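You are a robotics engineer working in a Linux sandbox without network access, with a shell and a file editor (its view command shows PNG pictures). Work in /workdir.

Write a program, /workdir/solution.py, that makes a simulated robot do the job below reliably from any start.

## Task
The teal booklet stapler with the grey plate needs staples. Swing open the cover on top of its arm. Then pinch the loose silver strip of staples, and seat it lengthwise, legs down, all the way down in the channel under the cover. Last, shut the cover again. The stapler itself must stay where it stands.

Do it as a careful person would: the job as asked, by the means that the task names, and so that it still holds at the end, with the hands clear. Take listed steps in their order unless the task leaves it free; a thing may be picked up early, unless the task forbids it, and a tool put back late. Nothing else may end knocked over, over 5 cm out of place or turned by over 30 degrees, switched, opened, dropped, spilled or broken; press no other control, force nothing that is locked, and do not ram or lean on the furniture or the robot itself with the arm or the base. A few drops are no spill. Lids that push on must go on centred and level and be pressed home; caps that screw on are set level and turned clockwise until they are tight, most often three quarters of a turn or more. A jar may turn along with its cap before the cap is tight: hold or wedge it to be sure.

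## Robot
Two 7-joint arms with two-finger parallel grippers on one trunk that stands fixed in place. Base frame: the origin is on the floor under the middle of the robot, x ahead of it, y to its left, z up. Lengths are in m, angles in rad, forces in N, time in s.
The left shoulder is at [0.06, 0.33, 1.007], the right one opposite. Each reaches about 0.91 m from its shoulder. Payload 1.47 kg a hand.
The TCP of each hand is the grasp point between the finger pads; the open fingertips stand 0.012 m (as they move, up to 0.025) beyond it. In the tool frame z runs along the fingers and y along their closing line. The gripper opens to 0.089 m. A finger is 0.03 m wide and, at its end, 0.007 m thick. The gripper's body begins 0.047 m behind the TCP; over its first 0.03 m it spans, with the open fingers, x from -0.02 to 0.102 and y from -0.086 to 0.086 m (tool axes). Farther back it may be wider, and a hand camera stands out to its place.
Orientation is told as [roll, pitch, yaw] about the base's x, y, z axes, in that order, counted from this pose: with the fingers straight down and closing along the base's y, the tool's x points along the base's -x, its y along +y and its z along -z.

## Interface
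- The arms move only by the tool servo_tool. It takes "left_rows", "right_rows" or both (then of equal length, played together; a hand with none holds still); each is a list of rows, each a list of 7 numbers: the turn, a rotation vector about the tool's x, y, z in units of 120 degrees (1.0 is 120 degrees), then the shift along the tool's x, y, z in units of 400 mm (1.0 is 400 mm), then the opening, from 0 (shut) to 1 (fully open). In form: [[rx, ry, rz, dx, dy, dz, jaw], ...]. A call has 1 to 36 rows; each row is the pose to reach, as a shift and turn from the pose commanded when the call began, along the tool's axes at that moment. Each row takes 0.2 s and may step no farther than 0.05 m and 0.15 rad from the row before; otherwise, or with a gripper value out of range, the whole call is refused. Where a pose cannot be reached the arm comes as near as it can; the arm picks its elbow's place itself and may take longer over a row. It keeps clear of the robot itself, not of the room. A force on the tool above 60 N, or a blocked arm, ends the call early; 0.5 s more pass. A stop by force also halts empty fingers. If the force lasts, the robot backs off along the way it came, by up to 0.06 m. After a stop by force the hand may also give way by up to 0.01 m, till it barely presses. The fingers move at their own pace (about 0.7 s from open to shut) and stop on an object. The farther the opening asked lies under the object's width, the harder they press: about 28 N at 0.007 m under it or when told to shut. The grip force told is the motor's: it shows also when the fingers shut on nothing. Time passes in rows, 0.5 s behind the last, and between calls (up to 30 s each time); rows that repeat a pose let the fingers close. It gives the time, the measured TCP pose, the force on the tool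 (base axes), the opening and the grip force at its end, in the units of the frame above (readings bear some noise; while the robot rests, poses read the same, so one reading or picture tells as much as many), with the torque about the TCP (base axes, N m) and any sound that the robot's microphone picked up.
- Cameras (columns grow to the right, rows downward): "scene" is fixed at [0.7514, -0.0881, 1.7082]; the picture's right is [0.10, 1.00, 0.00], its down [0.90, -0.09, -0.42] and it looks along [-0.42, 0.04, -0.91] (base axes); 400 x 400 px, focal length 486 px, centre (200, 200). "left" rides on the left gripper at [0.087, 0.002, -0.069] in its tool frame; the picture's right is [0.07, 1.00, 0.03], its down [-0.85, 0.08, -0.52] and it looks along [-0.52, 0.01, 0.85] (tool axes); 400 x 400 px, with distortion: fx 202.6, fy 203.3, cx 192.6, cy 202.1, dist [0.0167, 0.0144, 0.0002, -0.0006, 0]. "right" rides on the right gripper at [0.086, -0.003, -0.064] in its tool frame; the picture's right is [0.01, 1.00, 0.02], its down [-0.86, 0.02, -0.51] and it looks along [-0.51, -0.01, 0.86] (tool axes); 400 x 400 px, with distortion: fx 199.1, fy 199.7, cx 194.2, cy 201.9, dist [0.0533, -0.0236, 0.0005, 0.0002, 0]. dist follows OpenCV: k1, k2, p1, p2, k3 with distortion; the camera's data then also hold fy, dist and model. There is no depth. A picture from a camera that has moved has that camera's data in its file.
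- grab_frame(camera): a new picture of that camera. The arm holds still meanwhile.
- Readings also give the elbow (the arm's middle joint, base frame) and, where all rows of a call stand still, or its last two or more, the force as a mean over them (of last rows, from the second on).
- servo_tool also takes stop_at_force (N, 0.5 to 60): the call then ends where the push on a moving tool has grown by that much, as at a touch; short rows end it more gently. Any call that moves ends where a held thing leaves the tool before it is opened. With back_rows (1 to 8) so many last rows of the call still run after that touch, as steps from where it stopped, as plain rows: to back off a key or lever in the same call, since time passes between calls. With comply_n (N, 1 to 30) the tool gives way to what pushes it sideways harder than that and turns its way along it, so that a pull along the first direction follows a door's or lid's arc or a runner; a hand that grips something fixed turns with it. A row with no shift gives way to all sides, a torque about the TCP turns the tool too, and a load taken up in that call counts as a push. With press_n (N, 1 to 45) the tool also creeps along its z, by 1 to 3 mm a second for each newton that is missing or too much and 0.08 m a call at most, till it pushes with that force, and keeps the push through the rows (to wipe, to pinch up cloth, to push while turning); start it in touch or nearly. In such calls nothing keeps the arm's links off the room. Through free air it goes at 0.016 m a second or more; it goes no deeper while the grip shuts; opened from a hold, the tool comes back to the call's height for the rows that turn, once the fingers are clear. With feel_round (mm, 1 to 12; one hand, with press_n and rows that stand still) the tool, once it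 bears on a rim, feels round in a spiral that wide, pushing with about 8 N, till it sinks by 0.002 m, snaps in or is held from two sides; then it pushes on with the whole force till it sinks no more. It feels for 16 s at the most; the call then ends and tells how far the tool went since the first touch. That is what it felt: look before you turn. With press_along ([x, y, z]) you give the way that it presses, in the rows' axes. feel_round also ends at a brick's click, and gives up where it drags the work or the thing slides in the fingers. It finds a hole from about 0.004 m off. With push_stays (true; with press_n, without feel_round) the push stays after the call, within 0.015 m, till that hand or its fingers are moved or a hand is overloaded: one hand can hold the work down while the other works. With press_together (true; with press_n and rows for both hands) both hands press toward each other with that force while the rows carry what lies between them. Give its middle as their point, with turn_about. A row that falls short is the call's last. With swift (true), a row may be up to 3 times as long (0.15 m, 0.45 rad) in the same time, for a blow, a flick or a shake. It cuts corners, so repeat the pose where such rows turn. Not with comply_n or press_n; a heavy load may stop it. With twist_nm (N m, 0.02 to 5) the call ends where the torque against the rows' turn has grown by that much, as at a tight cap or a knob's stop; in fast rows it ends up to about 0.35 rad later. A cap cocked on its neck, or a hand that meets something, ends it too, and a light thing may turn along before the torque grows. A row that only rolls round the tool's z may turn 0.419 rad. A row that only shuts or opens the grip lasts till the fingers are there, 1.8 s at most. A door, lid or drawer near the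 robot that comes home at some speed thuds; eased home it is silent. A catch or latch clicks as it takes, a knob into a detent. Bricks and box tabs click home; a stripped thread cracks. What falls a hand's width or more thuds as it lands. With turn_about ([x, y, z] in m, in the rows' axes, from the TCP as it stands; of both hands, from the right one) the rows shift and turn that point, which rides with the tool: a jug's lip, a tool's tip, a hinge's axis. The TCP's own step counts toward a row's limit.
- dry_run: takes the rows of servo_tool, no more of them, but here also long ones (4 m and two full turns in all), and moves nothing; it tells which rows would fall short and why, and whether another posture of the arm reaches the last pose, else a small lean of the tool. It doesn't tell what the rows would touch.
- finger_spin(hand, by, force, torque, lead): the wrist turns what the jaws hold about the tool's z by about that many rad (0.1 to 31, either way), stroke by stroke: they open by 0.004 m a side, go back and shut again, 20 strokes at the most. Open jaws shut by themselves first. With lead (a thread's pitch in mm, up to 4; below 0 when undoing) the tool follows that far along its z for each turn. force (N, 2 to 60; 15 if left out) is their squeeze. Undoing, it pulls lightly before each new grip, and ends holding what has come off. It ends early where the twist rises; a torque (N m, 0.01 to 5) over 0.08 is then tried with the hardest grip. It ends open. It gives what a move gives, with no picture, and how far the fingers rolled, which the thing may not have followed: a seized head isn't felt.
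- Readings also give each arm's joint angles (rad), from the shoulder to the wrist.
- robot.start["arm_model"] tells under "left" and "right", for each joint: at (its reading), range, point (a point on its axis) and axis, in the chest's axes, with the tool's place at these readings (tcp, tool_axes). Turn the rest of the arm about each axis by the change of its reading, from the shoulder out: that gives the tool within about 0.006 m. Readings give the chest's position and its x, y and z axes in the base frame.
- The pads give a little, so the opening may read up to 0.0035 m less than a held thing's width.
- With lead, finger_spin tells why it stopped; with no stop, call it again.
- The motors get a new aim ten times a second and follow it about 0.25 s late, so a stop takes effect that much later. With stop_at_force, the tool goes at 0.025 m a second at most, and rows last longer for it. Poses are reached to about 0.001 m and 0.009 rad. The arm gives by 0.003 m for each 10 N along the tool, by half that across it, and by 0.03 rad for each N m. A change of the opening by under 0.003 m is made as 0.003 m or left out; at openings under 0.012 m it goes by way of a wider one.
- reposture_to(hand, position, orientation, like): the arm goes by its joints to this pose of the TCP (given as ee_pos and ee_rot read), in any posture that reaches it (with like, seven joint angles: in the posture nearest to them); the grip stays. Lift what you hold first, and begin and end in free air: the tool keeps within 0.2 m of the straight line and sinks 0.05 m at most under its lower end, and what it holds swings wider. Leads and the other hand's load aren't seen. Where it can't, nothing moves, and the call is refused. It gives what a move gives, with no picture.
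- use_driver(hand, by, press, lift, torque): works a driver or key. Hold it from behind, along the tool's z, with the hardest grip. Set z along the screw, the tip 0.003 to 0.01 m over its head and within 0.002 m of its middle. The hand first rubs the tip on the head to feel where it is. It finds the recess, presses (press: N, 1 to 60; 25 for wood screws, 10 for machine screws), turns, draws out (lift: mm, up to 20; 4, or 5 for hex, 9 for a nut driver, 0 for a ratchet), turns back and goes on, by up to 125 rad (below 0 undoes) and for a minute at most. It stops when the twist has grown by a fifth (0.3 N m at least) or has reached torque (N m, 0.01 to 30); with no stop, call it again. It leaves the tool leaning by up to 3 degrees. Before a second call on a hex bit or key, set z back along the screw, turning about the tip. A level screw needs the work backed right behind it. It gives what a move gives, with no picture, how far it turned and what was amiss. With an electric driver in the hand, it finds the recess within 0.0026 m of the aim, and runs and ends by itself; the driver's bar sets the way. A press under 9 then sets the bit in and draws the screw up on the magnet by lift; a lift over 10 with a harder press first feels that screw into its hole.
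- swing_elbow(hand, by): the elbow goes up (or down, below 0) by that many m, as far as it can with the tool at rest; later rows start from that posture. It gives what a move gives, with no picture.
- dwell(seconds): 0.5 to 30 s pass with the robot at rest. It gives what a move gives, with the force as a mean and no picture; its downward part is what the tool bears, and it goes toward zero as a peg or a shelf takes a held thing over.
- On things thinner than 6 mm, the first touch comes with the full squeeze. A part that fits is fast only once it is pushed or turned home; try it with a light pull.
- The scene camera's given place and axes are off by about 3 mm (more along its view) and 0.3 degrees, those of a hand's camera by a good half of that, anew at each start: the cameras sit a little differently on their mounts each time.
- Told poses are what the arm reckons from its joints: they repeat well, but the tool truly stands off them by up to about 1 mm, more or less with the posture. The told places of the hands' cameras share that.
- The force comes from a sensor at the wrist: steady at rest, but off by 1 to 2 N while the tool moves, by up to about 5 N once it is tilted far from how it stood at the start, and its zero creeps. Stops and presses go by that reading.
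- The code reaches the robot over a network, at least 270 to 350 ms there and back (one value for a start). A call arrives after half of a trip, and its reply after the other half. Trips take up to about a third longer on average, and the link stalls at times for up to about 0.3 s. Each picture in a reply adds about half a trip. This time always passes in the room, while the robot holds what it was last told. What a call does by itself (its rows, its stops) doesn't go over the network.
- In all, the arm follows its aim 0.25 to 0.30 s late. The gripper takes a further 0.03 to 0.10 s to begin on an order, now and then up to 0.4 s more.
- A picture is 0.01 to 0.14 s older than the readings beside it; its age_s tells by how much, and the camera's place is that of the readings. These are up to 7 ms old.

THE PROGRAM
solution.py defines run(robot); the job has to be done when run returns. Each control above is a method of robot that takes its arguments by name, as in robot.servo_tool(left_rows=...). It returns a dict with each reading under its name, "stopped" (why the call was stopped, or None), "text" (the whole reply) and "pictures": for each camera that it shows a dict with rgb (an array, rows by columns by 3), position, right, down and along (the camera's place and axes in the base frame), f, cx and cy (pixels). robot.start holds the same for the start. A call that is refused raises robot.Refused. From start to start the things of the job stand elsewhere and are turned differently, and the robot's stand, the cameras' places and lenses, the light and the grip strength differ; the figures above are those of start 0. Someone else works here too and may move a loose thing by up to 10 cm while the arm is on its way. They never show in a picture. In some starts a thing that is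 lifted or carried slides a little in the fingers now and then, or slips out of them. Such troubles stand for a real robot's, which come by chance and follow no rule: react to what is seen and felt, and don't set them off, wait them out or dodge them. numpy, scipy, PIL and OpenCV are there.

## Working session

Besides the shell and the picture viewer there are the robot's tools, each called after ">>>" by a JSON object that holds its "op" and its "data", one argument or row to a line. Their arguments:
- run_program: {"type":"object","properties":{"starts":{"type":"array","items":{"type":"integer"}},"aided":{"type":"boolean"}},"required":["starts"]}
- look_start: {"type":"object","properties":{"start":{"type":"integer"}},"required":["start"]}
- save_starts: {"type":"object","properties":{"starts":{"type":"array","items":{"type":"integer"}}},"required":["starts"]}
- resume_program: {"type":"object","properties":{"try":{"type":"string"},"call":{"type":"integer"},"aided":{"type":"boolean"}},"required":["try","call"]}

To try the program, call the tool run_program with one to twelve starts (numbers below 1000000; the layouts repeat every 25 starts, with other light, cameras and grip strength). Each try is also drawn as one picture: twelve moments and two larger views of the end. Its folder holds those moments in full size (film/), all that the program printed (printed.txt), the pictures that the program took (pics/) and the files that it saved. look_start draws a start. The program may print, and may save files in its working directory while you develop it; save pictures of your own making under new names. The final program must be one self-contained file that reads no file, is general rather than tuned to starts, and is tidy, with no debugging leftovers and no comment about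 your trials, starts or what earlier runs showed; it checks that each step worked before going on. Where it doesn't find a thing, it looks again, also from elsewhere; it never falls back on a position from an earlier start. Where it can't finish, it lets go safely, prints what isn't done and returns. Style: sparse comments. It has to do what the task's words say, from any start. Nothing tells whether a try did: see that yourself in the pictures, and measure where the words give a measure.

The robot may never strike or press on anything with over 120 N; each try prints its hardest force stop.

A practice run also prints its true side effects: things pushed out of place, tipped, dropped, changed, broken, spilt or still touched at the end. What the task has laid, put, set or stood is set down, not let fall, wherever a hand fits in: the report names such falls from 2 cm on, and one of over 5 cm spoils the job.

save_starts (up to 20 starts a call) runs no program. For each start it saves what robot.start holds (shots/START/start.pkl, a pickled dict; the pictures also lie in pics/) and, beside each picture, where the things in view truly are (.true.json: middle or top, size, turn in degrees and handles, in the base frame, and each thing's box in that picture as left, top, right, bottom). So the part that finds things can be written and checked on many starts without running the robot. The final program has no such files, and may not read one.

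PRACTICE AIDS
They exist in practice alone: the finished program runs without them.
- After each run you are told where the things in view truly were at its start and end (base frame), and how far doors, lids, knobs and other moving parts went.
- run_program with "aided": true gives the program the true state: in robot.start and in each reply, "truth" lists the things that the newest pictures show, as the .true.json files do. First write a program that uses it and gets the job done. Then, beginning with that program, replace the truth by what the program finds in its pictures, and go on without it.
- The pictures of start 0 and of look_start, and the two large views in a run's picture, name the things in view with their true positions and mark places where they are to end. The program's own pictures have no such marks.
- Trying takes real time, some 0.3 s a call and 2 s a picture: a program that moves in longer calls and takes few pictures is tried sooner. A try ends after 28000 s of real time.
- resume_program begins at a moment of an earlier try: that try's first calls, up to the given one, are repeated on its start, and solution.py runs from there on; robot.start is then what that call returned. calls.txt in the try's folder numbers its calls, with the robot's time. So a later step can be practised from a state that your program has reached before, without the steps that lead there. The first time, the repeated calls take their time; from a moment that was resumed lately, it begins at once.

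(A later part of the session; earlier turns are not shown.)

View /workdir/dev/all_scene.png

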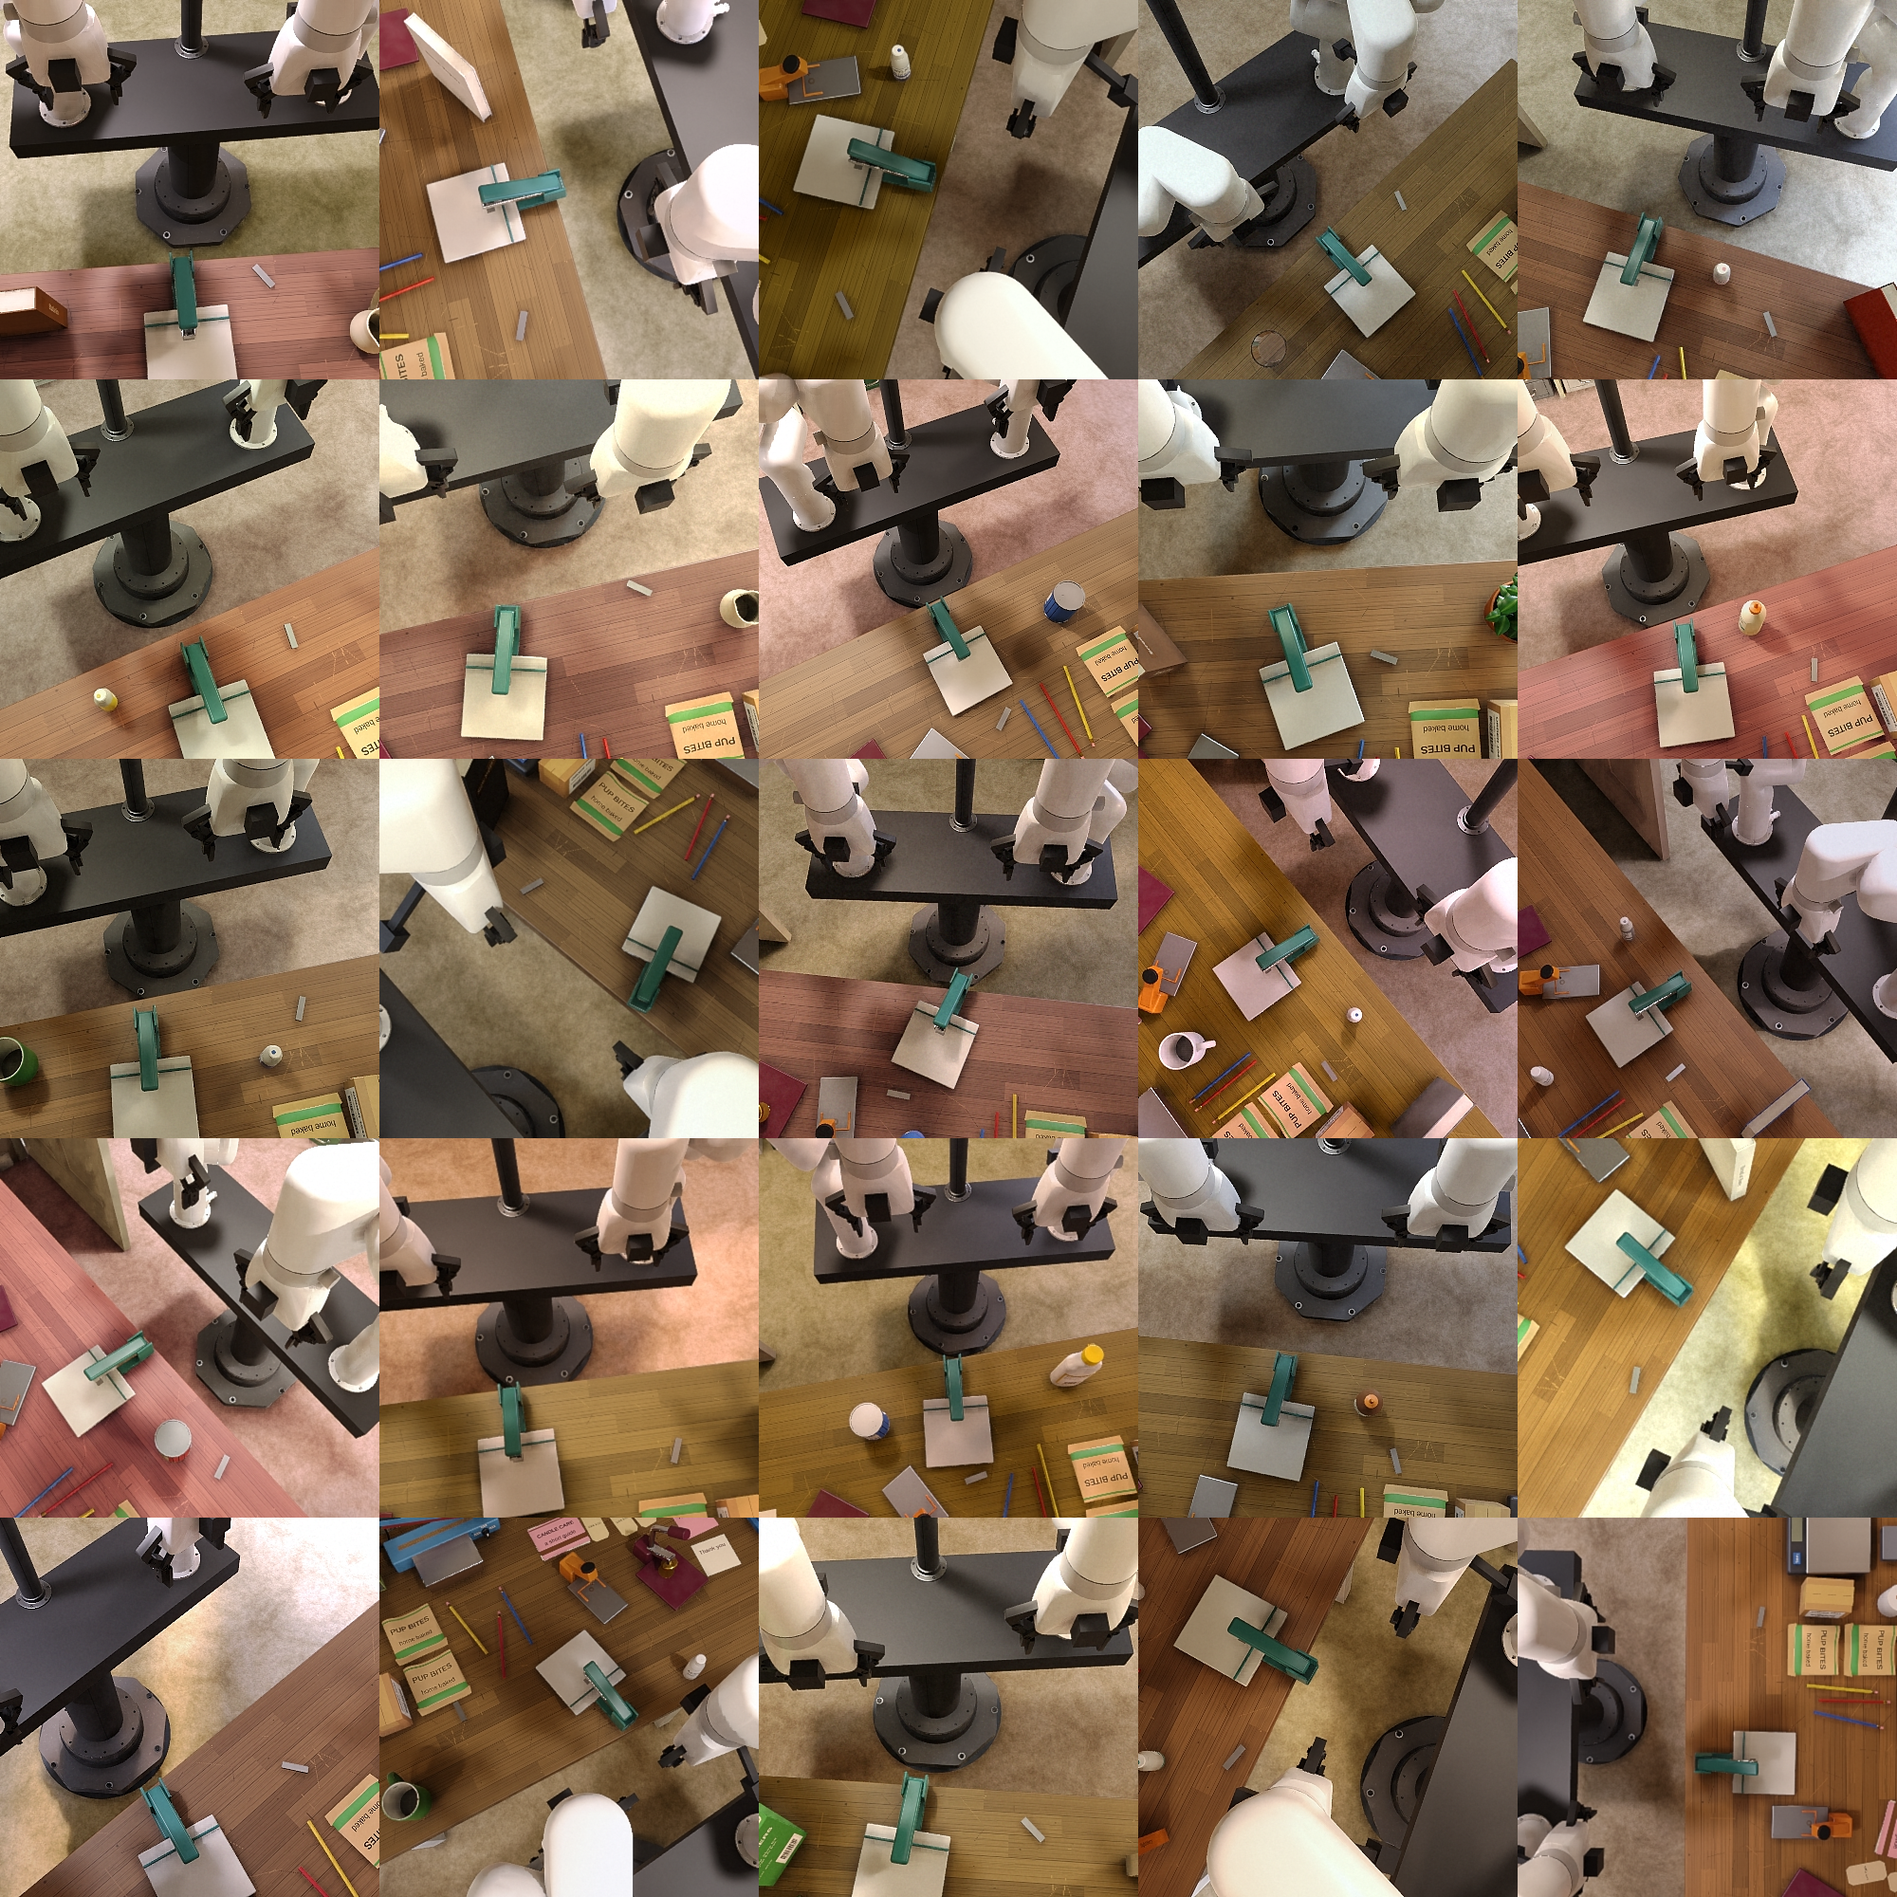

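```bash
cd /workdir && cat > dev/base.py <<'E'
import pickle
import numpy as np
import cv2
from scipy.spatial.transform import Rotation as Rot

R0 = np.diag([-1.0, 1.0, -1.0])
UP = np.array([0.0, 0.0, 1.0])

def rot(axis, ang):
    return Rot.from_rotvec(np.asarray(axis, float) / np.linalg.norm(axis) * ang).as_matrix()

class Hand:
    def __init__(s, robot, name):
        s.robot, s.name = robot, name
        s.jaw = min(1.0, robot.start[name + '_opening'] / 0.0889)
        s.read(robot.start)
        s.cp, s.cR = s.p.copy(), s.R.copy()
    def read(s, r):
        s.last = r
        s.p = np.array(r[s.name + '_ee_pos'], float)
        s.R = Rot.from_euler('xyz', r[s.name + '_ee_rot']).as_matrix() @ R0
        s.f = np.array(r[s.name + '_wrist_force'], float)
        s.opening = r[s.name + '_opening']
    def rows(s, poses):
        out = []
        for p, R, jaw in poses:
            rv = Rot.from_matrix(s.cR.T @ R).as_rotvec() / np.radians(120)
            out.append([*map(float, rv), *map(float, s.cR.T @ (p - s.cp) / 0.4), float(jaw)])
        return out
    def play(s, poses, **kw):
        for i in range(0, len(poses), 36):
            part = poses[i:i + 36]
            r = s.robot.servo_tool(**{s.name + '_rows': s.rows(part)}, **kw)
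            s.read(r)
            s.cp, s.cR, s.jaw = part[-1]
            if r['stopped']:
                print('STOP', r['stopped'])
                s.cp, s.cR = s.p.copy(), s.R.copy()
                break
        return r
    def line(s, p, R=None, jaw=None, step=0.04, turn=0.13, start=None):
        p0, Ra = start if start else (s.cp, s.cR)
        R = Ra if R is None else R
        jaw = s.jaw if jaw is None else jaw
        p = np.asarray(p, float)
        rv = Rot.from_matrix(R @ Ra.T).as_rotvec()
        n = max(1, int(np.ceil(max(np.linalg.norm(p - p0) / step, np.linalg.norm(rv) / turn))))
        return [(p0 + (p - p0) * k / n, Rot.from_rotvec(rv * k / n).as_matrix() @ Ra, jaw) for k in range(1, n + 1)]
    def go(s, p, R=None, jaw=None, step=0.04, turn=0.13, **kw):
        r = s.play(s.line(p, R, jaw, step, turn), **kw)
        print(s.name, 't', r['time'], 'p', s.p, 'err', np.round((s.p - p) * 1000, 1), 'rerr', np.round(Rot.from_matrix(s.R @ s.cR.T).as_rotvec(), 3), 'f', s.f, 'op', s.opening, 'q', r[s.name + '_joint angles'], list(r['pictures']))
        return r
    def snap(s, tag, cam=None):
        r = s.robot.grab_frame(camera=cam or s.name)
        pickle.dump(dict(r=r, p=s.p, R=s.R), open(tag + '.pkl', 'wb'))
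        return r
E
cat > dev/ex1.py <<'E'

def run(robot):
    T = {t['name']: t for t in robot.start['truth']} if isinstance(robot.start['truth'], list) else robot.start['truth']
    print(T)
    c = T['stapler cover']
    piv = np.array(c['pivot']); h = np.array(c['handles'][0])
    yaw = np.arctan2(*(h - piv)[1::-1])
    S = rot(UP, yaw)
    L, Rh = Hand(robot, 'left'), Hand(robot, 'right')
    Rh.go([0.3, -0.4, 1.15])
    cam = np.array([0.087, 0.002, -0.069]); al = np.array([-0.52, 0.01, 0.85])
    def view(tag, target, dist, yw, tilt):
        R = S @ rot(UP, np.radians(yw)) @ rot([0, 1, 0], np.radians(-tilt)) @ R0
        p = piv + S @ np.array(target) - R @ (cam + dist * al)
        r = L.go(p, R)
        r2 = L.snap(tag)
        return r, r2
    r, r2 = view('v0', [0.09, 0, 0], 0.25, 0, -30)
    print(r['text']); print(r2['text']); print(r2.keys())
    view('v1', [0.08, 0, 0], 0.22, 0, 0)
    view('v2', [0.08, 0, 0], 0.22, 90, 0)
    view('v3', [0.08, 0, 0.0], 0.19, 90, 30)
    view('v4', [0.08, 0, 0], 0.25, 135, 0)
    view('v5', [0.10, 0, 0], 0.22, 180, 0)
    view('v6', [0.13, 0, 0], 0.19, 180, 25)
    view('v7', [0.08, 0, 0], 0.25, 225, 0)
    view('v8', [0.08, 0, 0], 0.19, 270, 30)
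    view('v9', [0.08, 0, 0.01], 0.17, 270, 50)
    view('v10', [0.08, 0, 0], 0.25, 270, 0)
    st = np.array(T['strip of staples']['centre'])
    view('v11', S.T @ (st - piv), 0.22, 215, 0)
    view('v12', S.T @ (st - piv), 0.14, 215, 0)
E
cat dev/base.py dev/ex1.py > solution.py
```

```text
(no output)
```

>>> {"op": "run_program", "data": {
  "starts": [0],
  "aided": true
}}

```text
start 0: the program ran to its end; ended at 39 s after 27 calls; force stops 0; side effects: none; picture: runs/003_start0/film.png
truly, at the start (base frame, m): stapler cover middle [0.576, -0.078, 0.885], turned to 16.0 degrees (shut 0.0, open 100.0); strip of staples middle [0.545, 0.081, 0.804], turned 35.0 degrees; stapler magazine top [0.594, -0.078, 0.848], turned 91.0 degrees; book middle [0.593, -0.373, 0.901], turned -178.0 degrees; stapler arm middle [0.594, -0.078, 0.848], turned to -0.0 degrees (shut 0.0, open 11.0); milk jug middle [0.655, 0.26, 0.851], turned 159.0 degrees
truly, at the end (base frame, m): stapler cover middle [0.576, -0.078, 0.885], turned to 16.0 degrees (shut 0.0, open 100.0); strip of staples middle [0.545, 0.081, 0.804], turned 35.0 degrees; stapler magazine top [0.594, -0.078, 0.848], turned 91.0 degrees; milk jug middle [0.655, 0.26, 0.851], turned 159.0 degrees; stapler arm middle [0.594, -0.078, 0.848], turned to -0.0 degrees (shut 0.0, open 11.0); booklet stapler middle [0.625, -0.077, 0.832], turned 91.0 degrees; book middle [0.593, -0.373, 0.901], turned -178.0 degrees; treat pouch middle [0.84, 0.232, 0.806]; pencil middle [0.891, 0.073, 0.804], turned -1.0 degrees; pencil middle [0.9, 0.119, 0.804], turned -11.0 degrees
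truly, parts that move: stapler cover turns from 0 (shut) to 100 (open) degrees: 16 at the start, 16 to 16 on the way, 16 at the end; stapler arm turns from 0 (shut) to 11 (open) degrees: -0 at the start, -0 to -0 on the way, -0 at the end; tag punch lever turns from 0 (shut) to 22 (open) degrees: -0 at the start, -0 to -0 on the way, -0 at the end
889
right_gripper_force: 0.0
right_joint angles: [0.935, -0.986, -0.534, 2.065, -0.473, 1.95, -2.709]
right_elbow: [-0.049, -0.523, 1.206]
left joints allow a turn about the tool's z of: [0.524, -5.585]
chest position: [0.0001, -0.0001, 1.0069]
chest axes: [[1.0, 0.0, 0.0], [0.0, 1.0, 0.0], [0.0, 0.0, 1.0]]
taken
dict_keys(['stopped', 'text', 'taken', 'truth', 'pictures'])
left t 7.7 p [ 0.4691 -0.0107  1.0094] err [-90.6  71.7  42.4] rerr [ 0.001 -0.201 -0.003] f [ 0.2  0.4 -0.1] op 0.0889 q [0.771, 0.073, -0.026, 1.876, -0.155, 1.049, -2.318] []
left t 11.8 p [ 0.5011 -0.0332  1.0162] err [-90.5  72.   49.2] rerr [ 0.003 -0.203 -0.004] f [-0.1 -0.1 -0.1] op 0.0889 q [0.817, 0.202, -0.087, 1.695, -0.133, 1.1, -0.775] []
left t 14.4 p [ 0.5097 -0.0622  0.9724] err [-82.   72.   49.2] rerr [ 0.001 -0.196 -0.002] f [ 0.1 -0.2  0. ] op 0.0889 q [1.0, 0.738, -0.171, 1.019, -0.356, 1.686, -0.637] []
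left t 17.7 p [ 0.5242 -0.0328  1.046 ] err [-96.8  71.8  53.5] rerr [ 0.001 -0.195 -0.008] f [ 0.2 -0.1 -0.1] op 0.0889 q [0.894, 0.264, -0.215, 1.532, -0.073, 1.201, -0.07] []
left t 20.5 p [ 5.4330e-01 -6.0000e-04  1.0237e+00] err [-91.   72.4  56.7] rerr [-0.    -0.194 -0.002] f [-0.5 -0.5 -0.1] op 0.0889 q [0.902, 0.251, -0.3, 1.621, -0.042, 1.121, 0.644] []
left t 22.8 p [ 0.5972 -0.0015  0.9992] err [-89.5  71.   71.4] rerr [-0.002 -0.23  -0.006] f [-0.1 -0.5  0.7] op 0.0889 q [0.564, 0.955, -0.206, 0.496, 0.272, 1.88, 0.496] []
left t 25.7 p [0.5112 0.0278 1.0444] err [-102.5   71.7   51.9] rerr [ 0.001 -0.234 -0.004] f [-0.3  0.3 -0.2] op 0.0889 q [1.089, 0.075, -0.464, 1.798, -0.117, 1.093, 1.471] []
left t 28.9 p [0.4966 0.0512 0.9695] err [-85.7  72.6  46.3] rerr [ 0.001 -0.232 -0.004] f [0.  0.2 0.1] op 0.0889 q [1.018, -0.094, -0.529, 2.292, 0.606, 0.564, 1.541] []
left t 30.9 p [0.5009 0.0525 0.9544] err [-81.5  71.7  47.9] rerr [ 0.005 -0.234 -0.006] f [-0.1 -0.3 -0.2] op 0.0889 q [1.002, -0.01, -0.656, 2.302, 1.272, 0.764, 0.869] []
left t 33.9 p [0.4806 0.0371 1.0376] err [-101.3   72.    45.1] rerr [ 0.005 -0.234 -0.003] f [-0.1 -0.2 -0.2] op 0.0889 q [0.946, -0.031, -0.274, 1.929, -0.18, 1.068, 2.327] []
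left t 36.9 p [0.4801 0.1724 0.9649] err [-84.7  72.   42.9] rerr [-0.002 -0.232 -0.01 ] f [ 0.2 -0.3  0. ] op 0.0889 q [0.955, -0.244, -0.536, 2.332, -0.293, 0.827, 1.211] []
left t 38.7 p [0.4641 0.148  0.8914] err [-67.4  72.6  37.4] rerr [ 0.    -0.231 -0.007] f [0.4 0.  0.4] op 0.0889 q [0.958, -0.12, -0.504, 2.456, -0.281, 0.599, 1.286] []
```

```bash
cd /workdir && ls runs runs/003_start0 runs/003_start0/* && head -c 5000 runs/003_start0/printed.txt; cat runs/003_start0/calls.txt
```

```text
runs/003_start0/calls.txt
runs/003_start0/film.png
runs/003_start0/printed.txt
runs/003_start0/solution.py
runs/003_start0/v0.pkl
runs/003_start0/v1.pkl
runs/003_start0/v10.pkl
runs/003_start0/v11.pkl
runs/003_start0/v12.pkl
runs/003_start0/v2.pkl
runs/003_start0/v3.pkl
runs/003_start0/v4.pkl
runs/003_start0/v5.pkl
runs/003_start0/v6.pkl
runs/003_start0/v7.pkl
runs/003_start0/v8.pkl
runs/003_start0/v9.pkl

runs:
003_start0

runs/003_start0:
calls.txt
film
film.png
pics
printed.txt
solution.py
v0.pkl
v1.pkl
v10.pkl
v11.pkl
v12.pkl
v2.pkl
v3.pkl
v4.pkl
v5.pkl
v6.pkl
v7.pkl
v8.pkl
v9.pkl

runs/003_start0/film:
00_0s.png
01_5s.png
02_5s.png
03_12s.png
04_18s.png
05_18s.png
06_23s.png
07_23s.png
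08_29s.png
09_34s.png
10_34s.png
11_39s.png

runs/003_start0/pics:
000_left.json
000_left.png
000_right.json
000_right.png
000_scene.json
000_scene.png
003_left.json
003_left.png
006_left.json
006_left.png
009_left.json
009_left.png
011_left.json
011_left.png
014_left.json
014_left.png
016_left.json
016_left.png
019_left.json
019_left.png
021_left.json
021_left.png
024_left.json
024_left.png
026_left.json
026_left.png
028_left.json
028_left.png
031_left.json
031_left.png
033_left.json
033_left.png
{'stapler cover': {'name': 'stapler cover', 'centre': [0.576, -0.078, 0.885], 'handles': [[0.645, -0.077, 0.919]], 'moves': 'turns', 'axis': [0.01, -1.0, 0.0], 'pivot': [0.507, -0.079, 0.849], 'now': 16.0, 'shut_open': [0.0, 100.0]}, 'strip of staples': {'name': 'strip of staples', 'centre': [0.545, 0.081, 0.804], 'size': [0.052, 0.013, 0.006], 'yaw': 35.0, 'tilt': 0, 'foot_top_z': [0.801, 0.807]}, 'stapler magazine': {'name': 'stapler magazine', 'top': [0.594, -0.078, 0.848], 'size': [0.018, 0.09], 'yaw': 91.0}, 'book': {'name': 'book', 'centre': [0.593, -0.373, 0.901], 'size': [0.035, 0.14, 0.201], 'yaw': -178.0, 'tilt': 0, 'foot_top_z': [0.801, 1.002]}, 'stapler arm': {'name': 'stapler arm', 'centre': [0.594, -0.078, 0.848], 'handles': [[0.629, -0.077, 0.878]], 'moves': 'turns', 'axis': [-0.01, 1.0, 0.0], 'pivot': [0.52, -0.078, 0.836], 'now': -0.0, 'shut_open': [0.0, 11.0]}, 'milk jug': {'name': 'milk jug', 'centre': [0.655, 0.26, 0.851], 'size': [0.115, 0.075, 0.1], 'yaw': 159.0, 'tilt': 0, 'foot_top_z': [0.801, 0.901], 'handles': [[0.605, 0.279, 0.864]]}}
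right t 2.6 p [ 0.3006 -0.3999  1.1503] err [0.6 0.1 0.3] rerr [-0.    -0.     0.002] f [-0.3  0.  -0.1] op 0.0889 q [0.935, -0.986, -0.534, 2.065, -0.473, 1.951, -2.709] []
left t 5.0 p [ 0.5353 -0.01    1.0508] err [-96.3  71.7  56. ] rerr [ 0.001 -0.197 -0.007] f [ 0.3 -0.1  0.2] op 0.0889 q [0.55, 0.935, -0.061, 0.367, 0.244, 2.114, -2.531] []
time: 5.0
left_ee_pos: [0.5353, -0.01, 1.0508]
left_ee_rot: [-0.001, 0.327, 0.007]
left_wrist_force: [0.3, -0.1, 0.2]
left_ft_torque: [0.02, 0.06, -0.01]
left_opening: 0.0889
left_gripper_force: 0.1
left_joint angles: [0.55, 0.935, -0.061, 0.367, 0.244, 2.114, -2.531]
left_elbow: [0.289, 0.193, 1.139]
left hand out of reach, approached as far as the arm can: row 6 (row 6: the arm is stretched; short by 0.016 m and 0.017 rad)
right_ee_pos: [0.3007, -0.3997, 1.1502]
right_ee_rot: [0.002, 0.002, 0.002]
right_wrist_force: [0.0, 0.1, -0.3]
right_ft_torque: [-0.01, 0.0, 0.0]
right_opening: 0.0889
right_gripper_force: 0.0
right_joint angles: [0.935, -0.986, -0.534, 2.065, -0.473, 1.95, -2.709]
right_elbow: [-0.049, -0.523, 1.206]
left joints allow a turn about the tool's z of: [0.524, -5.585]
chest position: [0.0001, -0.0001, 1.0069]
chest axes: [[1.0, 0.0, 0.0], [0.0, 1.0, 0.0], [0.0, 0.0, 1.0]]
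taken
dict_keys(['stopped', 'text', 'taken', 'truth', 'pictures'])
left t 7.7 p [ 0.4691 -0.0107  1.0094] err [-90.6  71.7  42.4] rerr [ 0.001 -0.201 -0.003] f [ 0.2  0.4 -0.1] op 0.0889 q [0.771, 0.073, -0.026, 1.876, -0.155, 1.049, -2.318] []
left t 11.8 p [ 0.5011 -0.0332  1.0162] err [-90.5  72.   49.2] rerr [ 0.003 -0.203 -0.004] f [-0.1 -0.1 -0.1] op 0.0889 q [0.817, 0.202, -0.087, 1.695, -0.133, 1.1, -0.775] []
left t 14.4 p [ 0.5097 -0.0622  0.9724] err [-82.   72.   49.2] rerr [ 0.001 -0.196 -0.002] f [ 0.1 -0.2  0. ] op 0.0889 q [1.0, 0.738, -0.171, 1.019, -0.356, 1.686, -0.637] []
left t 17.7 p [ 0.5242 -0.0328  1.046 ] err [-96.8  71.8  53.5] rerr [ 0.001 -0.195 -0.008] f [ 0.2 -0.1 -0.1] op 0.0889 q [0.894, 0.264, -0.215, 1.532, -0.073, 1.201, -0.07] []
left t 20.5 p [ 5.4330e-01 -6.0000e-04  1.0237e+00] err [-91.   72.4  56.7] rerr [-0.    -0.194 -0.002] f [-0.5 -0.5 -0.1] op 0.0889 q [0.902, 0.251, -0.3, 1.621, -0.042, 1.121, 0.644] []
left t 22.8 p [ 0.5972 -0.0015  0.9992] err [-89.5  71.   71.4] rerr [-0.002 -0.23  -0.006] f [-0.1 -0.5  0.7] op 0.0889 q [0.564, 0.955, -0.206, 0.496, 0.272, 1.88, 0.496] []
left t 25.7 p [0.5112 0.0278 1.0444] err [-102.5   71.7   51.9] rerr [ 0.001 -0.234 -0.004] f [-0.3  0.3 -0.2] op 0.0889 q [1.089, 0.075, -0.464, 1.798, -0.117, 1.093, 1.471] []
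left t 28.9 p [0.4966 0.0512 0.9695] err [-85.7  72.6  46.3] rerr [ 0.001 -0.232 -0.004] f [0.  0.2 0.1] op 0.0889 q [1.018, -0.094, -0.529, 2.292, 0.606, 0.564, 1.541] []
left t 30.9 p [0.5009 0.0525 0.9544] err [-81.5  71.7  47.9] rerr [ 0.005 -0.234 -0.006] f [-0.1 -0.3 -0.2] op 0.0889 q [1.002, -0.01, -0.656, 2.302, 1.272, 0.764, 0.869] []
left t 33.9 p [0.4806 0.0371 1.0376] err [-101.3   72.    45.1] rerr [ 0.005 -0.234 -0.003] f [-0.1 -0.2 -0.2] op 0.0889 q [0.946, -0.031, -0.274, 1.929, -0.18, 1.068, 2.327] []
left t 36.9 p [0.4801 0.1724 0.9649] err [-84.7  72.   42.9] rerr [-0.002 -0.232 -0.01 ] f [ 0.2 -0.3  0. ] op 0.0889 q [0.955, -0.244, -0.536, 2.332, -0.293, 0.827, 1.211] []
left t 38.7 p [0.4641 0.148  0.8914] err [-67.4  72.6  37.4] rerr [ 0.    -0.231 -0.007] f [0.4 0.  0.4] op 0.0889 q [0.958, -0.12, -0.504, 2.456, -0.281, 0.599, 1.286] []
1 2.6 s servo_tool
2 5.0 s servo_tool
3 5.3 s grab_frame
4 7.7 s servo_tool
5 8.1 s grab_frame
6 11.8 s servo_tool
7 12.2 s grab_frame
8 14.4 s servo_tool
9 14.9 s grab_frame
10 17.7 s servo_tool
11 18.0 s grab_frame
12 20.5 s servo_tool
13 20.9 s grab_frame
14 22.8 s servo_tool
15 23.1 s grab_frame
16 25.7 s servo_tool
17 26.1 s grab_frame
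18 28.9 s servo_tool
19 29.3 s grab_frame
20 30.9 s servo_tool
21 31.3 s grab_frame
22 33.9 s servo_tool
23 34.3 s grab_frame
24 36.9 s servo_tool
25 37.3 s grab_frame
26 38.7 s servo_tool
27 39.1 s grab_frame
```

View /workdir/runs/003_start0/film.png

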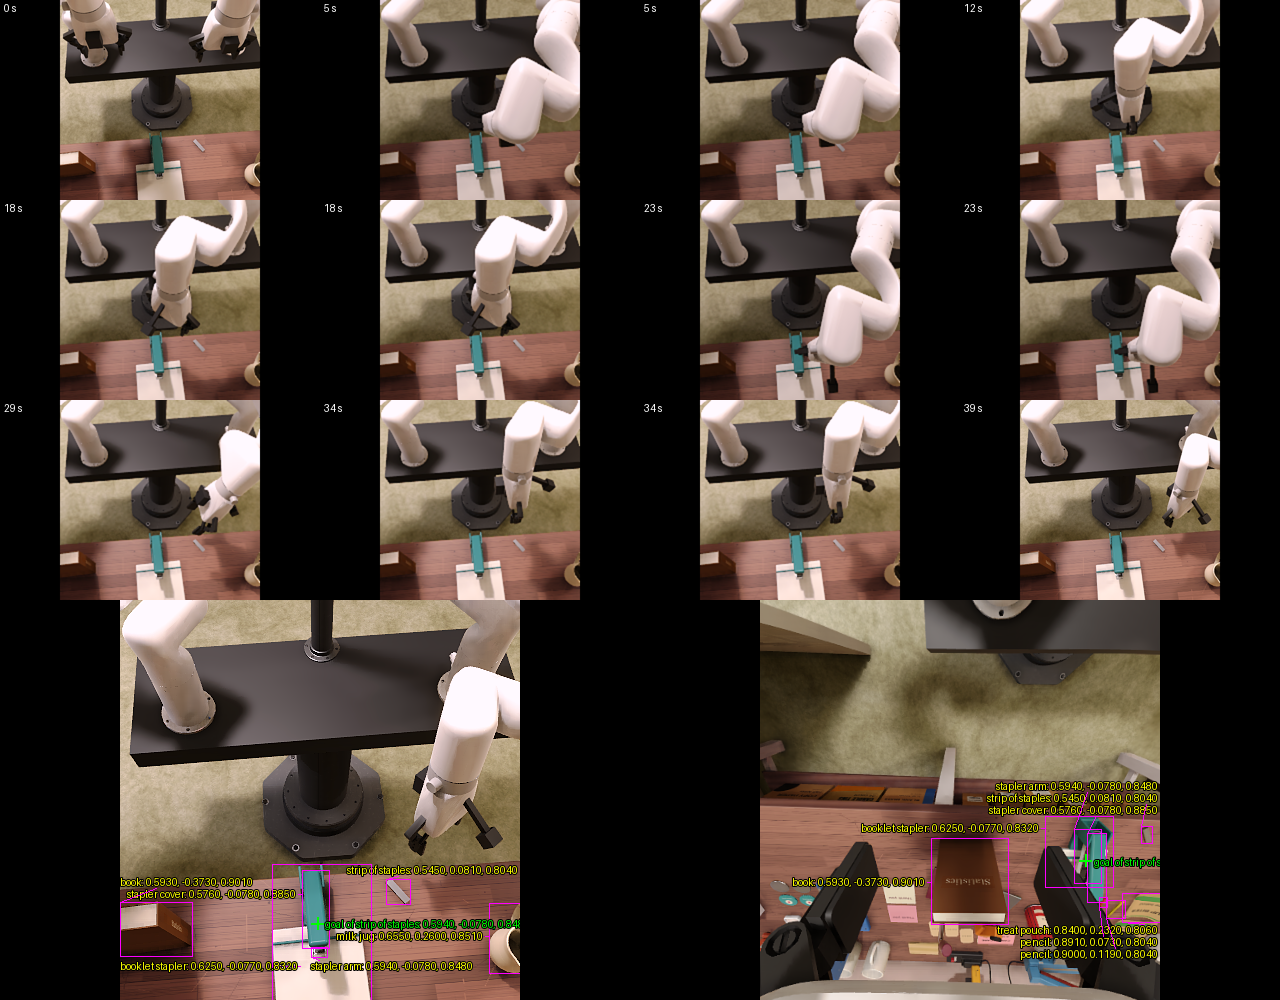

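```bash
cd /workdir && cat > dev/mont.py <<'E'
import sys,glob
from PIL import Image,ImageDraw
out=sys.argv[1]; cols=int(sys.argv[2]); sc=float(sys.argv[3]); fs=sys.argv[4:]
w=int(400*sc)
im=Image.new('RGB',(cols*w,((len(fs)+cols-1)//cols)*w))
for i,f in enumerate(fs):
    a=Image.open(f).convert('RGB').resize((w,w),Image.LANCZOS)
    ImageDraw.Draw(a).text((2,2),'/'.join(f.split('/')[-3:]),fill=(255,255,0))
    im.paste(a,((i%cols)*w,(i//cols)*w))
im.save(out)
E
python3 dev/mont.py dev/m.png 4 1 $(ls runs/003_start0/pics/*_left.png | tail -12)
```

```text
(no output)
```

View /workdir/dev/m.png

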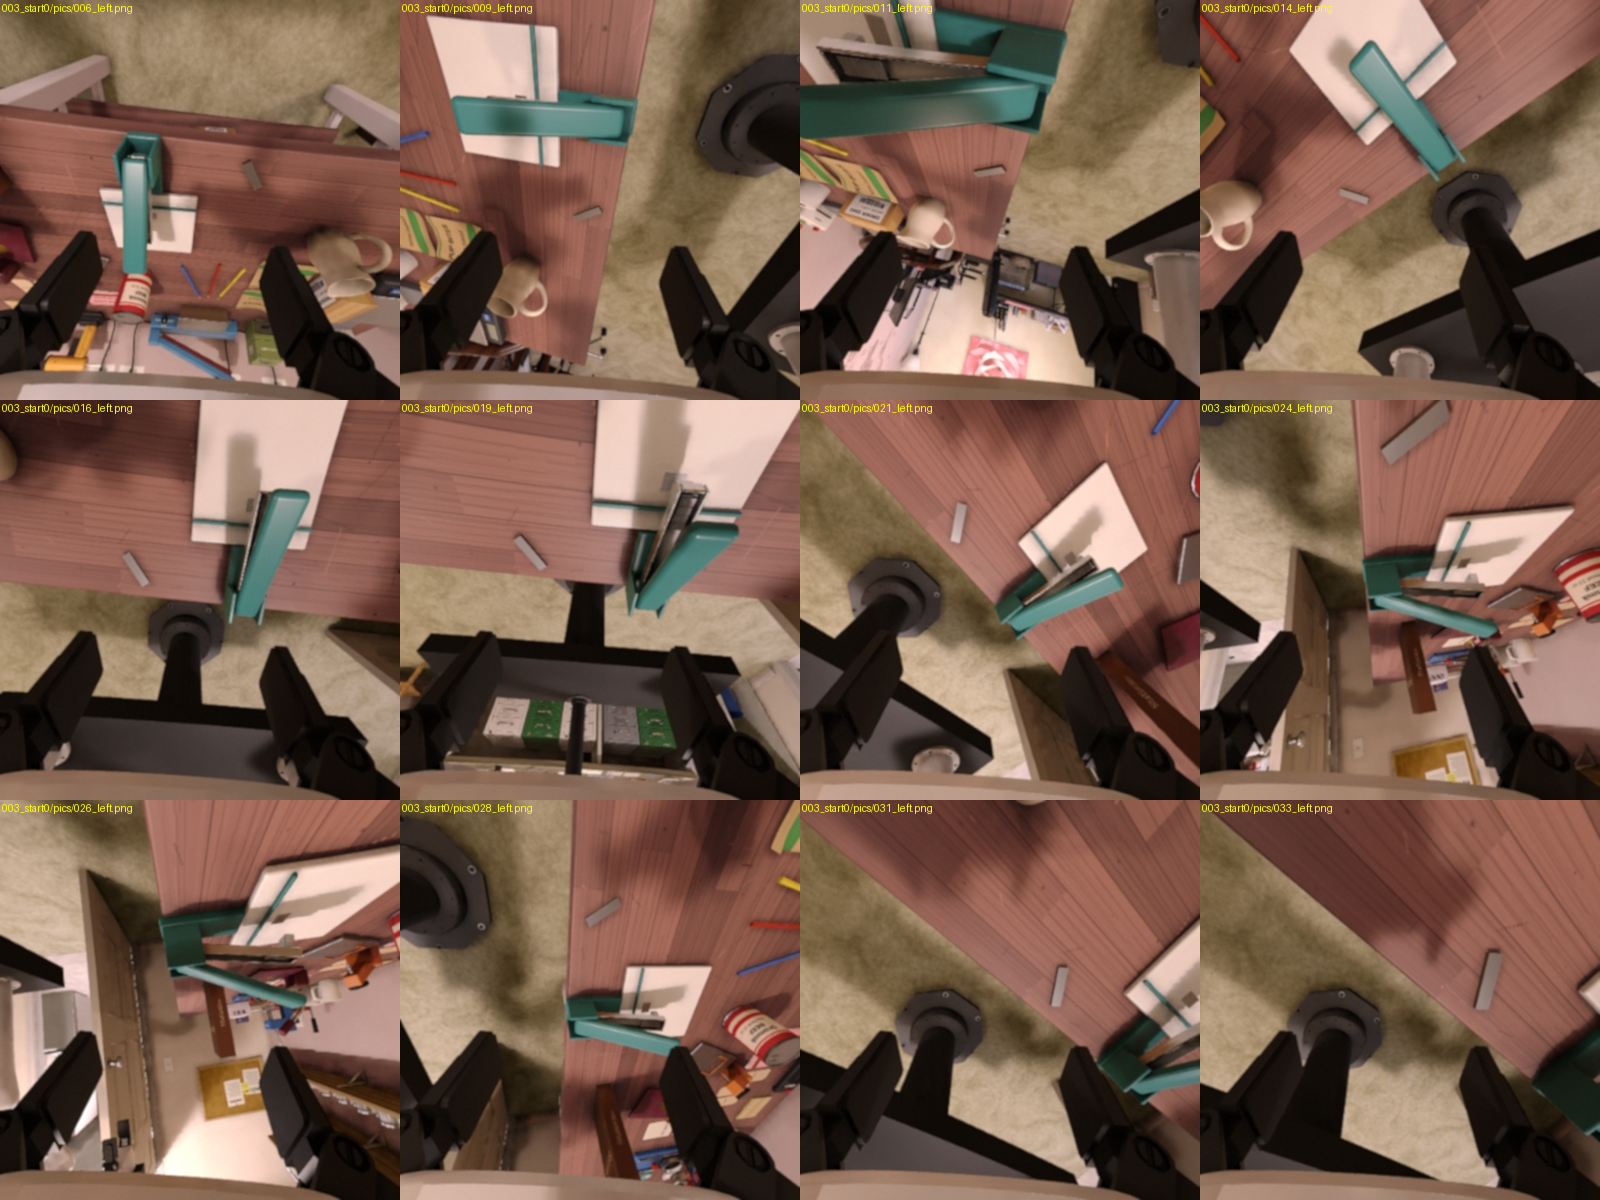

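```bash
cd /workdir && cat > dev/base.py <<'E'
import pickle
import numpy as np
import cv2
from scipy.spatial.transform import Rotation as Rot
np.set_printoptions(suppress=True, precision=4, linewidth=200)

R0 = np.diag([-1.0, 1.0, -1.0])
UP = np.array([0.0, 0.0, 1.0])
Y = np.array([0.0, 1.0, 0.0])

def rot(axis, ang):
    return Rot.from_rotvec(np.asarray(axis, float) / np.linalg.norm(axis) * ang).as_matrix()

class Hand:
    def __init__(s, robot, name):
        s.robot, s.name = robot, name
        s.jaw = min(1.0, robot.start[name + '_opening'] / 0.0889)
        s.shoulder = np.array([0.06, 0.33 if name == 'left' else -0.33, 1.007])
        s.read(robot.start)
        s.cp, s.cR = s.p.copy(), s.R.copy()
    def margin(s, p, R):
        d = p - 0.247 * R[:, 2] - s.shoulder
        a = d @ R[:, 2]
        return 0.649 - np.hypot(a, np.linalg.norm(d - a * R[:, 2]) - 0.076)
    def read(s, r):
        s.last = r
        s.p = np.array(r[s.name + '_ee_pos'], float)
        s.R = Rot.from_euler('xyz', r[s.name + '_ee_rot']).as_matrix() @ R0
        s.f = np.array(r[s.name + '_wrist_force'], float)
        s.tq = np.array(r[s.name + '_ft_torque'], float)
        s.opening = r[s.name + '_opening']
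    def rows(s, poses):
        out = []
        for p, R, jaw in poses:
            rv = Rot.from_matrix(s.cR.T @ R).as_rotvec() / np.radians(120)
            out.append([*map(float, rv), *map(float, s.cR.T @ (p - s.cp) / 0.4), float(jaw)])
        return out
    def play(s, poses, tag='', **kw):
        for i in range(0, len(poses), 36):
            part = poses[i:i + 36]
            r = s.robot.servo_tool(**{s.name + '_rows': s.rows(part)}, **kw)
            s.read(r)
            s.cp, s.cR, s.jaw = part[-1]
            s.log(r, tag)
            if r['stopped'] or 'out of reach' in r['text']:
                print('   STOP', r['stopped'])
                s.cp, s.cR = s.p.copy(), s.R.copy()
                break
        return r
    def log(s, r, tag=''):
        print(tag, s.name[0], 't', r['time'], 'p', s.p, 'e', np.round((s.p - s.cp) * 1000, 1), 're', np.round(Rot.from_matrix(s.R @ s.cR.T).as_rotvec(), 3), 'f', s.f, 'tq', s.tq, 'op', s.opening, r[s.name + '_gripper_force'], 'm %.3f' % s.margin(s.p, s.R))
        for l in r['text'].split('\n'):
            if not l.startswith(('time', 'left_', 'right_', 'chest', 'left joints', 'right joints')):
                print('    TEXT', l)
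    def line(s, p, R=None, jaw=None, step=0.04, turn=0.13, start=None):
        p0, Ra = start if start else (s.cp, s.cR)
        R = Ra if R is None else R
        jaw = s.jaw if jaw is None else jaw
        p = np.asarray(p, float)
        rv = Rot.from_matrix(R @ Ra.T).as_rotvec()
        n = max(1, int(np.ceil(max(np.linalg.norm(p - p0) / step, np.linalg.norm(rv) / turn))))
        return [(p0 + (p - p0) * k / n, Rot.from_rotvec(rv * k / n).as_matrix() @ Ra, jaw) for k in range(1, n + 1)]
    def go(s, p, R=None, jaw=None, step=0.04, turn=0.13, **kw):
        return s.play(s.line(p, R, jaw, step, turn), **kw)
    def grip(s, w, **kw):
        return s.play([(s.cp, s.cR, w / 0.0889)], **kw)
    def snap(s, tag, cam=None):
        r = s.robot.grab_frame(camera=cam or s.name)
        pickle.dump(dict(r=r, p=s.p, R=s.R, op=s.opening), open(tag + '.pkl', 'wb'))
        return r

def truth(r):
    return {t['name']: t for t in r['truth']}
E
cat > dev/ex2.py <<'E'

def run(robot):
    T = truth(robot.start)
    c = T['stapler cover']
    piv = np.array(c['pivot']); h = np.array(c['handles'][0])
    yaw = np.arctan2(*(h - piv)[1::-1])
    S = rot(UP, yaw)
    L, H = Hand(robot, 'left'), Hand(robot, 'right')
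    L.go([0.3, 0.4, 1.15])
    cam = np.array([0.087, 0.002, -0.069]); al = np.array([-0.52, 0.01, 0.85])
    def view(tag, target, dist, yw, tilt):
        R = S @ rot(UP, np.radians(yw)) @ rot(Y, np.radians(-tilt)) @ R0
        p = piv + S @ np.array(target) - R @ (cam + dist * al)
        if H.margin(p, R) < 0.005:
            print('skip', tag); return
        r = H.go(p, R, tag=tag)
        r2 = H.snap(tag)
        return r, r2
    view('v1', [0.08, 0, 0], 0.24, 0, 0)
    view('v2', [0.09, 0, 0], 0.22, -90, 0)
    view('v3', [0.08, 0, 0.0], 0.19, -90, 40)
    view('v4', [0.08, 0, 0], 0.22, -90, -25)
    view('v5', [0.10, 0, 0], 0.22, -180, 0)
    a0 = np.radians(c['now'])
    G = np.array([0.135, 0, 0.018])
    Rg = rot(UP, np.pi) @ R0
    def at(a, back=0.0):
        Q = S @ rot(Y, -a)
        R = S @ rot(Y, -(a - a0)) @ Rg
        return piv + Q @ G - back * R[:, 2], R
    H.go(*at(a0, 0.04), jaw=0.7); H.snap('pre')
    H.go(*at(a0), step=0.01); H.snap('at')
    for w in (0.042, 0.038, 0.034, 0.030, 0.026, 0.022):
        r = H.grip(w, tag='grip')
        if r['right_gripper_force'] > 8: break
    H.snap('held')
    a = a0
    for b in np.radians([20, 30, 40, 50, 60, 70, 80, 90, 96]):
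        H.play([(*at(x), H.jaw) for x in np.linspace(a, b, 5)[1:]] + [(*at(b), H.jaw)] * 2, tag='sw')
        a = b
        t = truth(H.snap('sw%d' % np.degrees(b), 'scene'))
        print('   ', H.last['right_joint angles'], t.get('stapler cover'), t.get('booklet stapler'))
    H.grip(0.06)
    H.go(*at(a, 0.04))
    H.go(H.cp + 0.08 * UP)
    view('o1', [0.09, 0, 0], 0.32, -180, 0)
    view('o2', [0.11, 0, 0], 0.2, -180, 0)
    view('o3', [0.11, 0, 0], 0.14, -180, 0)
    view('o4', [0.13, 0, 0], 0.10, -180, 0)
    view('o5', [0.11, 0, 0], 0.11, -180, -10)
    view('o6', [0.11, 0, 0], 0.32, -180, 0)
    view('o7', [0.06, 0, 0.05], 0.3, -90, 20)
E
cat dev/base.py dev/ex2.py > solution.py
```

```text
(no output)
```

>>> {"op": "run_program", "data": {
  "starts": [0],
  "aided": true
}}

```text
start 0: the program ran to its end; ended at 64 s after 47 calls; force stops 0; side effects: none; picture: runs/004_start0/film.png
truly, at the start (base frame, m): stapler cover middle [0.576, -0.078, 0.885], turned to 16.0 degrees (shut 0.0, open 100.0); strip of staples middle [0.545, 0.081, 0.804], turned 35.0 degrees; stapler magazine top [0.594, -0.078, 0.848], turned 91.0 degrees; book middle [0.593, -0.373, 0.901], turned -178.0 degrees; stapler arm middle [0.594, -0.078, 0.848], turned to -0.0 degrees (shut 0.0, open 11.0); milk jug middle [0.655, 0.26, 0.851], turned 159.0 degrees
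truly, at the end (base frame, m): stapler cover middle [0.482, -0.079, 0.924], turned to 95.3 degrees (shut 0.0, open 100.0); strip of staples middle [0.545, 0.081, 0.804], turned 35.0 degrees; stapler magazine top [0.592, -0.078, 0.848], turned 91.0 degrees; stapler arm middle [0.592, -0.078, 0.848], turned to -0.0 degrees (shut 0.0, open 11.0); booklet stapler middle [0.623, -0.077, 0.832], turned 91.0 degrees; book middle [0.593, -0.373, 0.901], turned -178.0 degrees; can of dog food middle [0.886, -0.125, 0.855], turned -128.0 degrees; milk jug middle [0.655, 0.26, 0.851], turned 159.0 degrees; pencil middle [0.909, 0.017, 0.804], turned 20.0 degrees; pencil middle [0.891, 0.073, 0.804], turned -1.0 degrees; pencil middle [0.9, 0.119, 0.804], turned -11.0 degrees; treat pouch middle [0.84, 0.232, 0.806]; seal embosser middle [0.794, -0.422, 0.826], turned -104.0 degrees; embosser lever middle [0.819, -0.429, 0.896], turned to -0.0 degrees (shut 0.0, open 20.0)
truly, parts that move: stapler cover turns from 0 (shut) to 100 (open) degrees: 16 at the start, 15.9 to 95.3 on the way, 95.3 at the end; stapler arm turns from 0 (shut) to 11 (open) degrees: -0 at the start, -0 to -0 on the way, -0 at the end; tag punch lever turns from 0 (shut) to 22 (open) degrees: -0 at the start, -0 to -0 on the way, -0 at the end; embosser lever turns from 0 (shut) to 20 (open) degrees: -0 at the start, -0 to -0 on the way, -0 at the end
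': [0.504, -0.079, 0.927], 'handles': [[0.504, -0.079, 1.004]], 'moves': 'turns', 'axis': [0.01, -1.0, 0.0], 'pivot': [0.506, -0.079, 0.849], 'now': 79.7, 'shut_open': [0.0, 100.0]} {'name': 'booklet stapler', 'centre': [0.623, -0.078, 0.832], 'size': [0.16, 0.26, 0.062], 'yaw': 91.0, 'tilt': 0, 'foot_top_z': [0.801, 0.863]}
sw r t 47.5 p [ 0.489  -0.0795  0.9838] e [-0.  -0.2 -0.2] re [ 0.002 -0.    -0.001] f [-1.2 -1.4  2.1] tq [ 0.14 -0.11  0.05] op 0.0316 17.4 m 0.393
    [2.217, 0.707, -1.285, 2.621, 0.998, -0.579, 0.164] {'name': 'stapler cover', 'centre': [0.49, -0.079, 0.926], 'handles': [[0.478, -0.079, 1.001]], 'moves': 'turns', 'axis': [0.01, -1.0, 0.0], 'pivot': [0.505, -0.079, 0.849], 'now': 89.1, 'shut_open': [0.0, 100.0]} {'name': 'booklet stapler', 'centre': [0.623, -0.078, 0.832], 'size': [0.16, 0.26, 0.062], 'yaw': 91.0, 'tilt': 0, 'foot_top_z': [0.801, 0.863]}
sw r t 50.1 p [ 0.4747 -0.0795  0.9813] e [-0.3 -0.  -0.1] re [ 0.002 -0.002 -0.002] f [-1.3 -0.4  1.6] tq [ 0.   -0.21 -0.18] op 0.0316 17.1 m 0.407
    [2.189, 0.791, -1.189, 2.651, 1.037, -0.702, 0.26] {'name': 'stapler cover', 'centre': [0.482, -0.079, 0.924], 'handles': [[0.462, -0.079, 0.997]], 'moves': 'turns', 'axis': [0.01, -1.0, 0.0], 'pivot': [0.505, -0.079, 0.849], 'now': 95.2, 'shut_open': [0.0, 100.0]} {'name': 'booklet stapler', 'centre': [0.623, -0.077, 0.832], 'size': [0.16, 0.26, 0.062], 'yaw': 91.0, 'tilt': 0, 'foot_top_z': [0.801, 0.863]}
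 r t 52.1 p [ 0.4746 -0.0793  0.9806] e [-0.4  0.2 -0.8] re [ 0.002 -0.004 -0.002] f [-0.8 -0.1 -0.9] tq [ 0.01 -0.16  0.01] op 0.0597 0.0 m 0.407
 r t 53.2 p [ 0.4346 -0.0806  0.988 ] e [-1.  -0.6 -0.3] re [ 0.002 -0.002 -0.001] f [-0.7 -0.1 -0.9] tq [ 0.01 -0.17 -0.01] op 0.0597 0.0 m 0.434
 r t 54.5 p [ 0.4357 -0.0805  1.0682] e [ 0.1 -0.5 -0.1] re [0.001 0.003 0.003] f [-1.  -0.1 -0.6] tq [ 0.01 -0.15  0.01] op 0.0597 0.1 m 0.419
skip o1
o2 r t 58.2 p [ 0.634  -0.0728  0.9504] e [0.1 0.4 0.4] re [-0.007 -0.     0.001] f [ 0.1  0.4 -0.2] tq [-0.06  0.02  0.02] op 0.0597 0.0 m 0.063
o3 r t 60.1 p [ 0.6025 -0.0752  0.8988] e [-0.2 -1.  -0.2] re [ 0.002 -0.002 -0.001] f [-0.1 -0.3 -0.1] tq [0.03 0.01 0.  ] op 0.0597 0.1 m 0.108
o4 r t 61.9 p [ 0.6026 -0.0754  0.8645] e [ 0.7 -0.8 -0.5] re [-0.    -0.    -0.001] f [ 0.  -0.1 -0.1] tq [0.02 0.01 0.  ] op 0.0597 0.1 m 0.115
o5 r t 63.8 p [ 0.5835 -0.075   0.868 ] e [ 0.2 -0.2  0. ] re [0.002 0.002 0.001] f [ 0.  -0.2  0.1] tq [0.03 0.02 0.  ] op 0.0597 0.0 m 0.171
skip o6
skip o7
```

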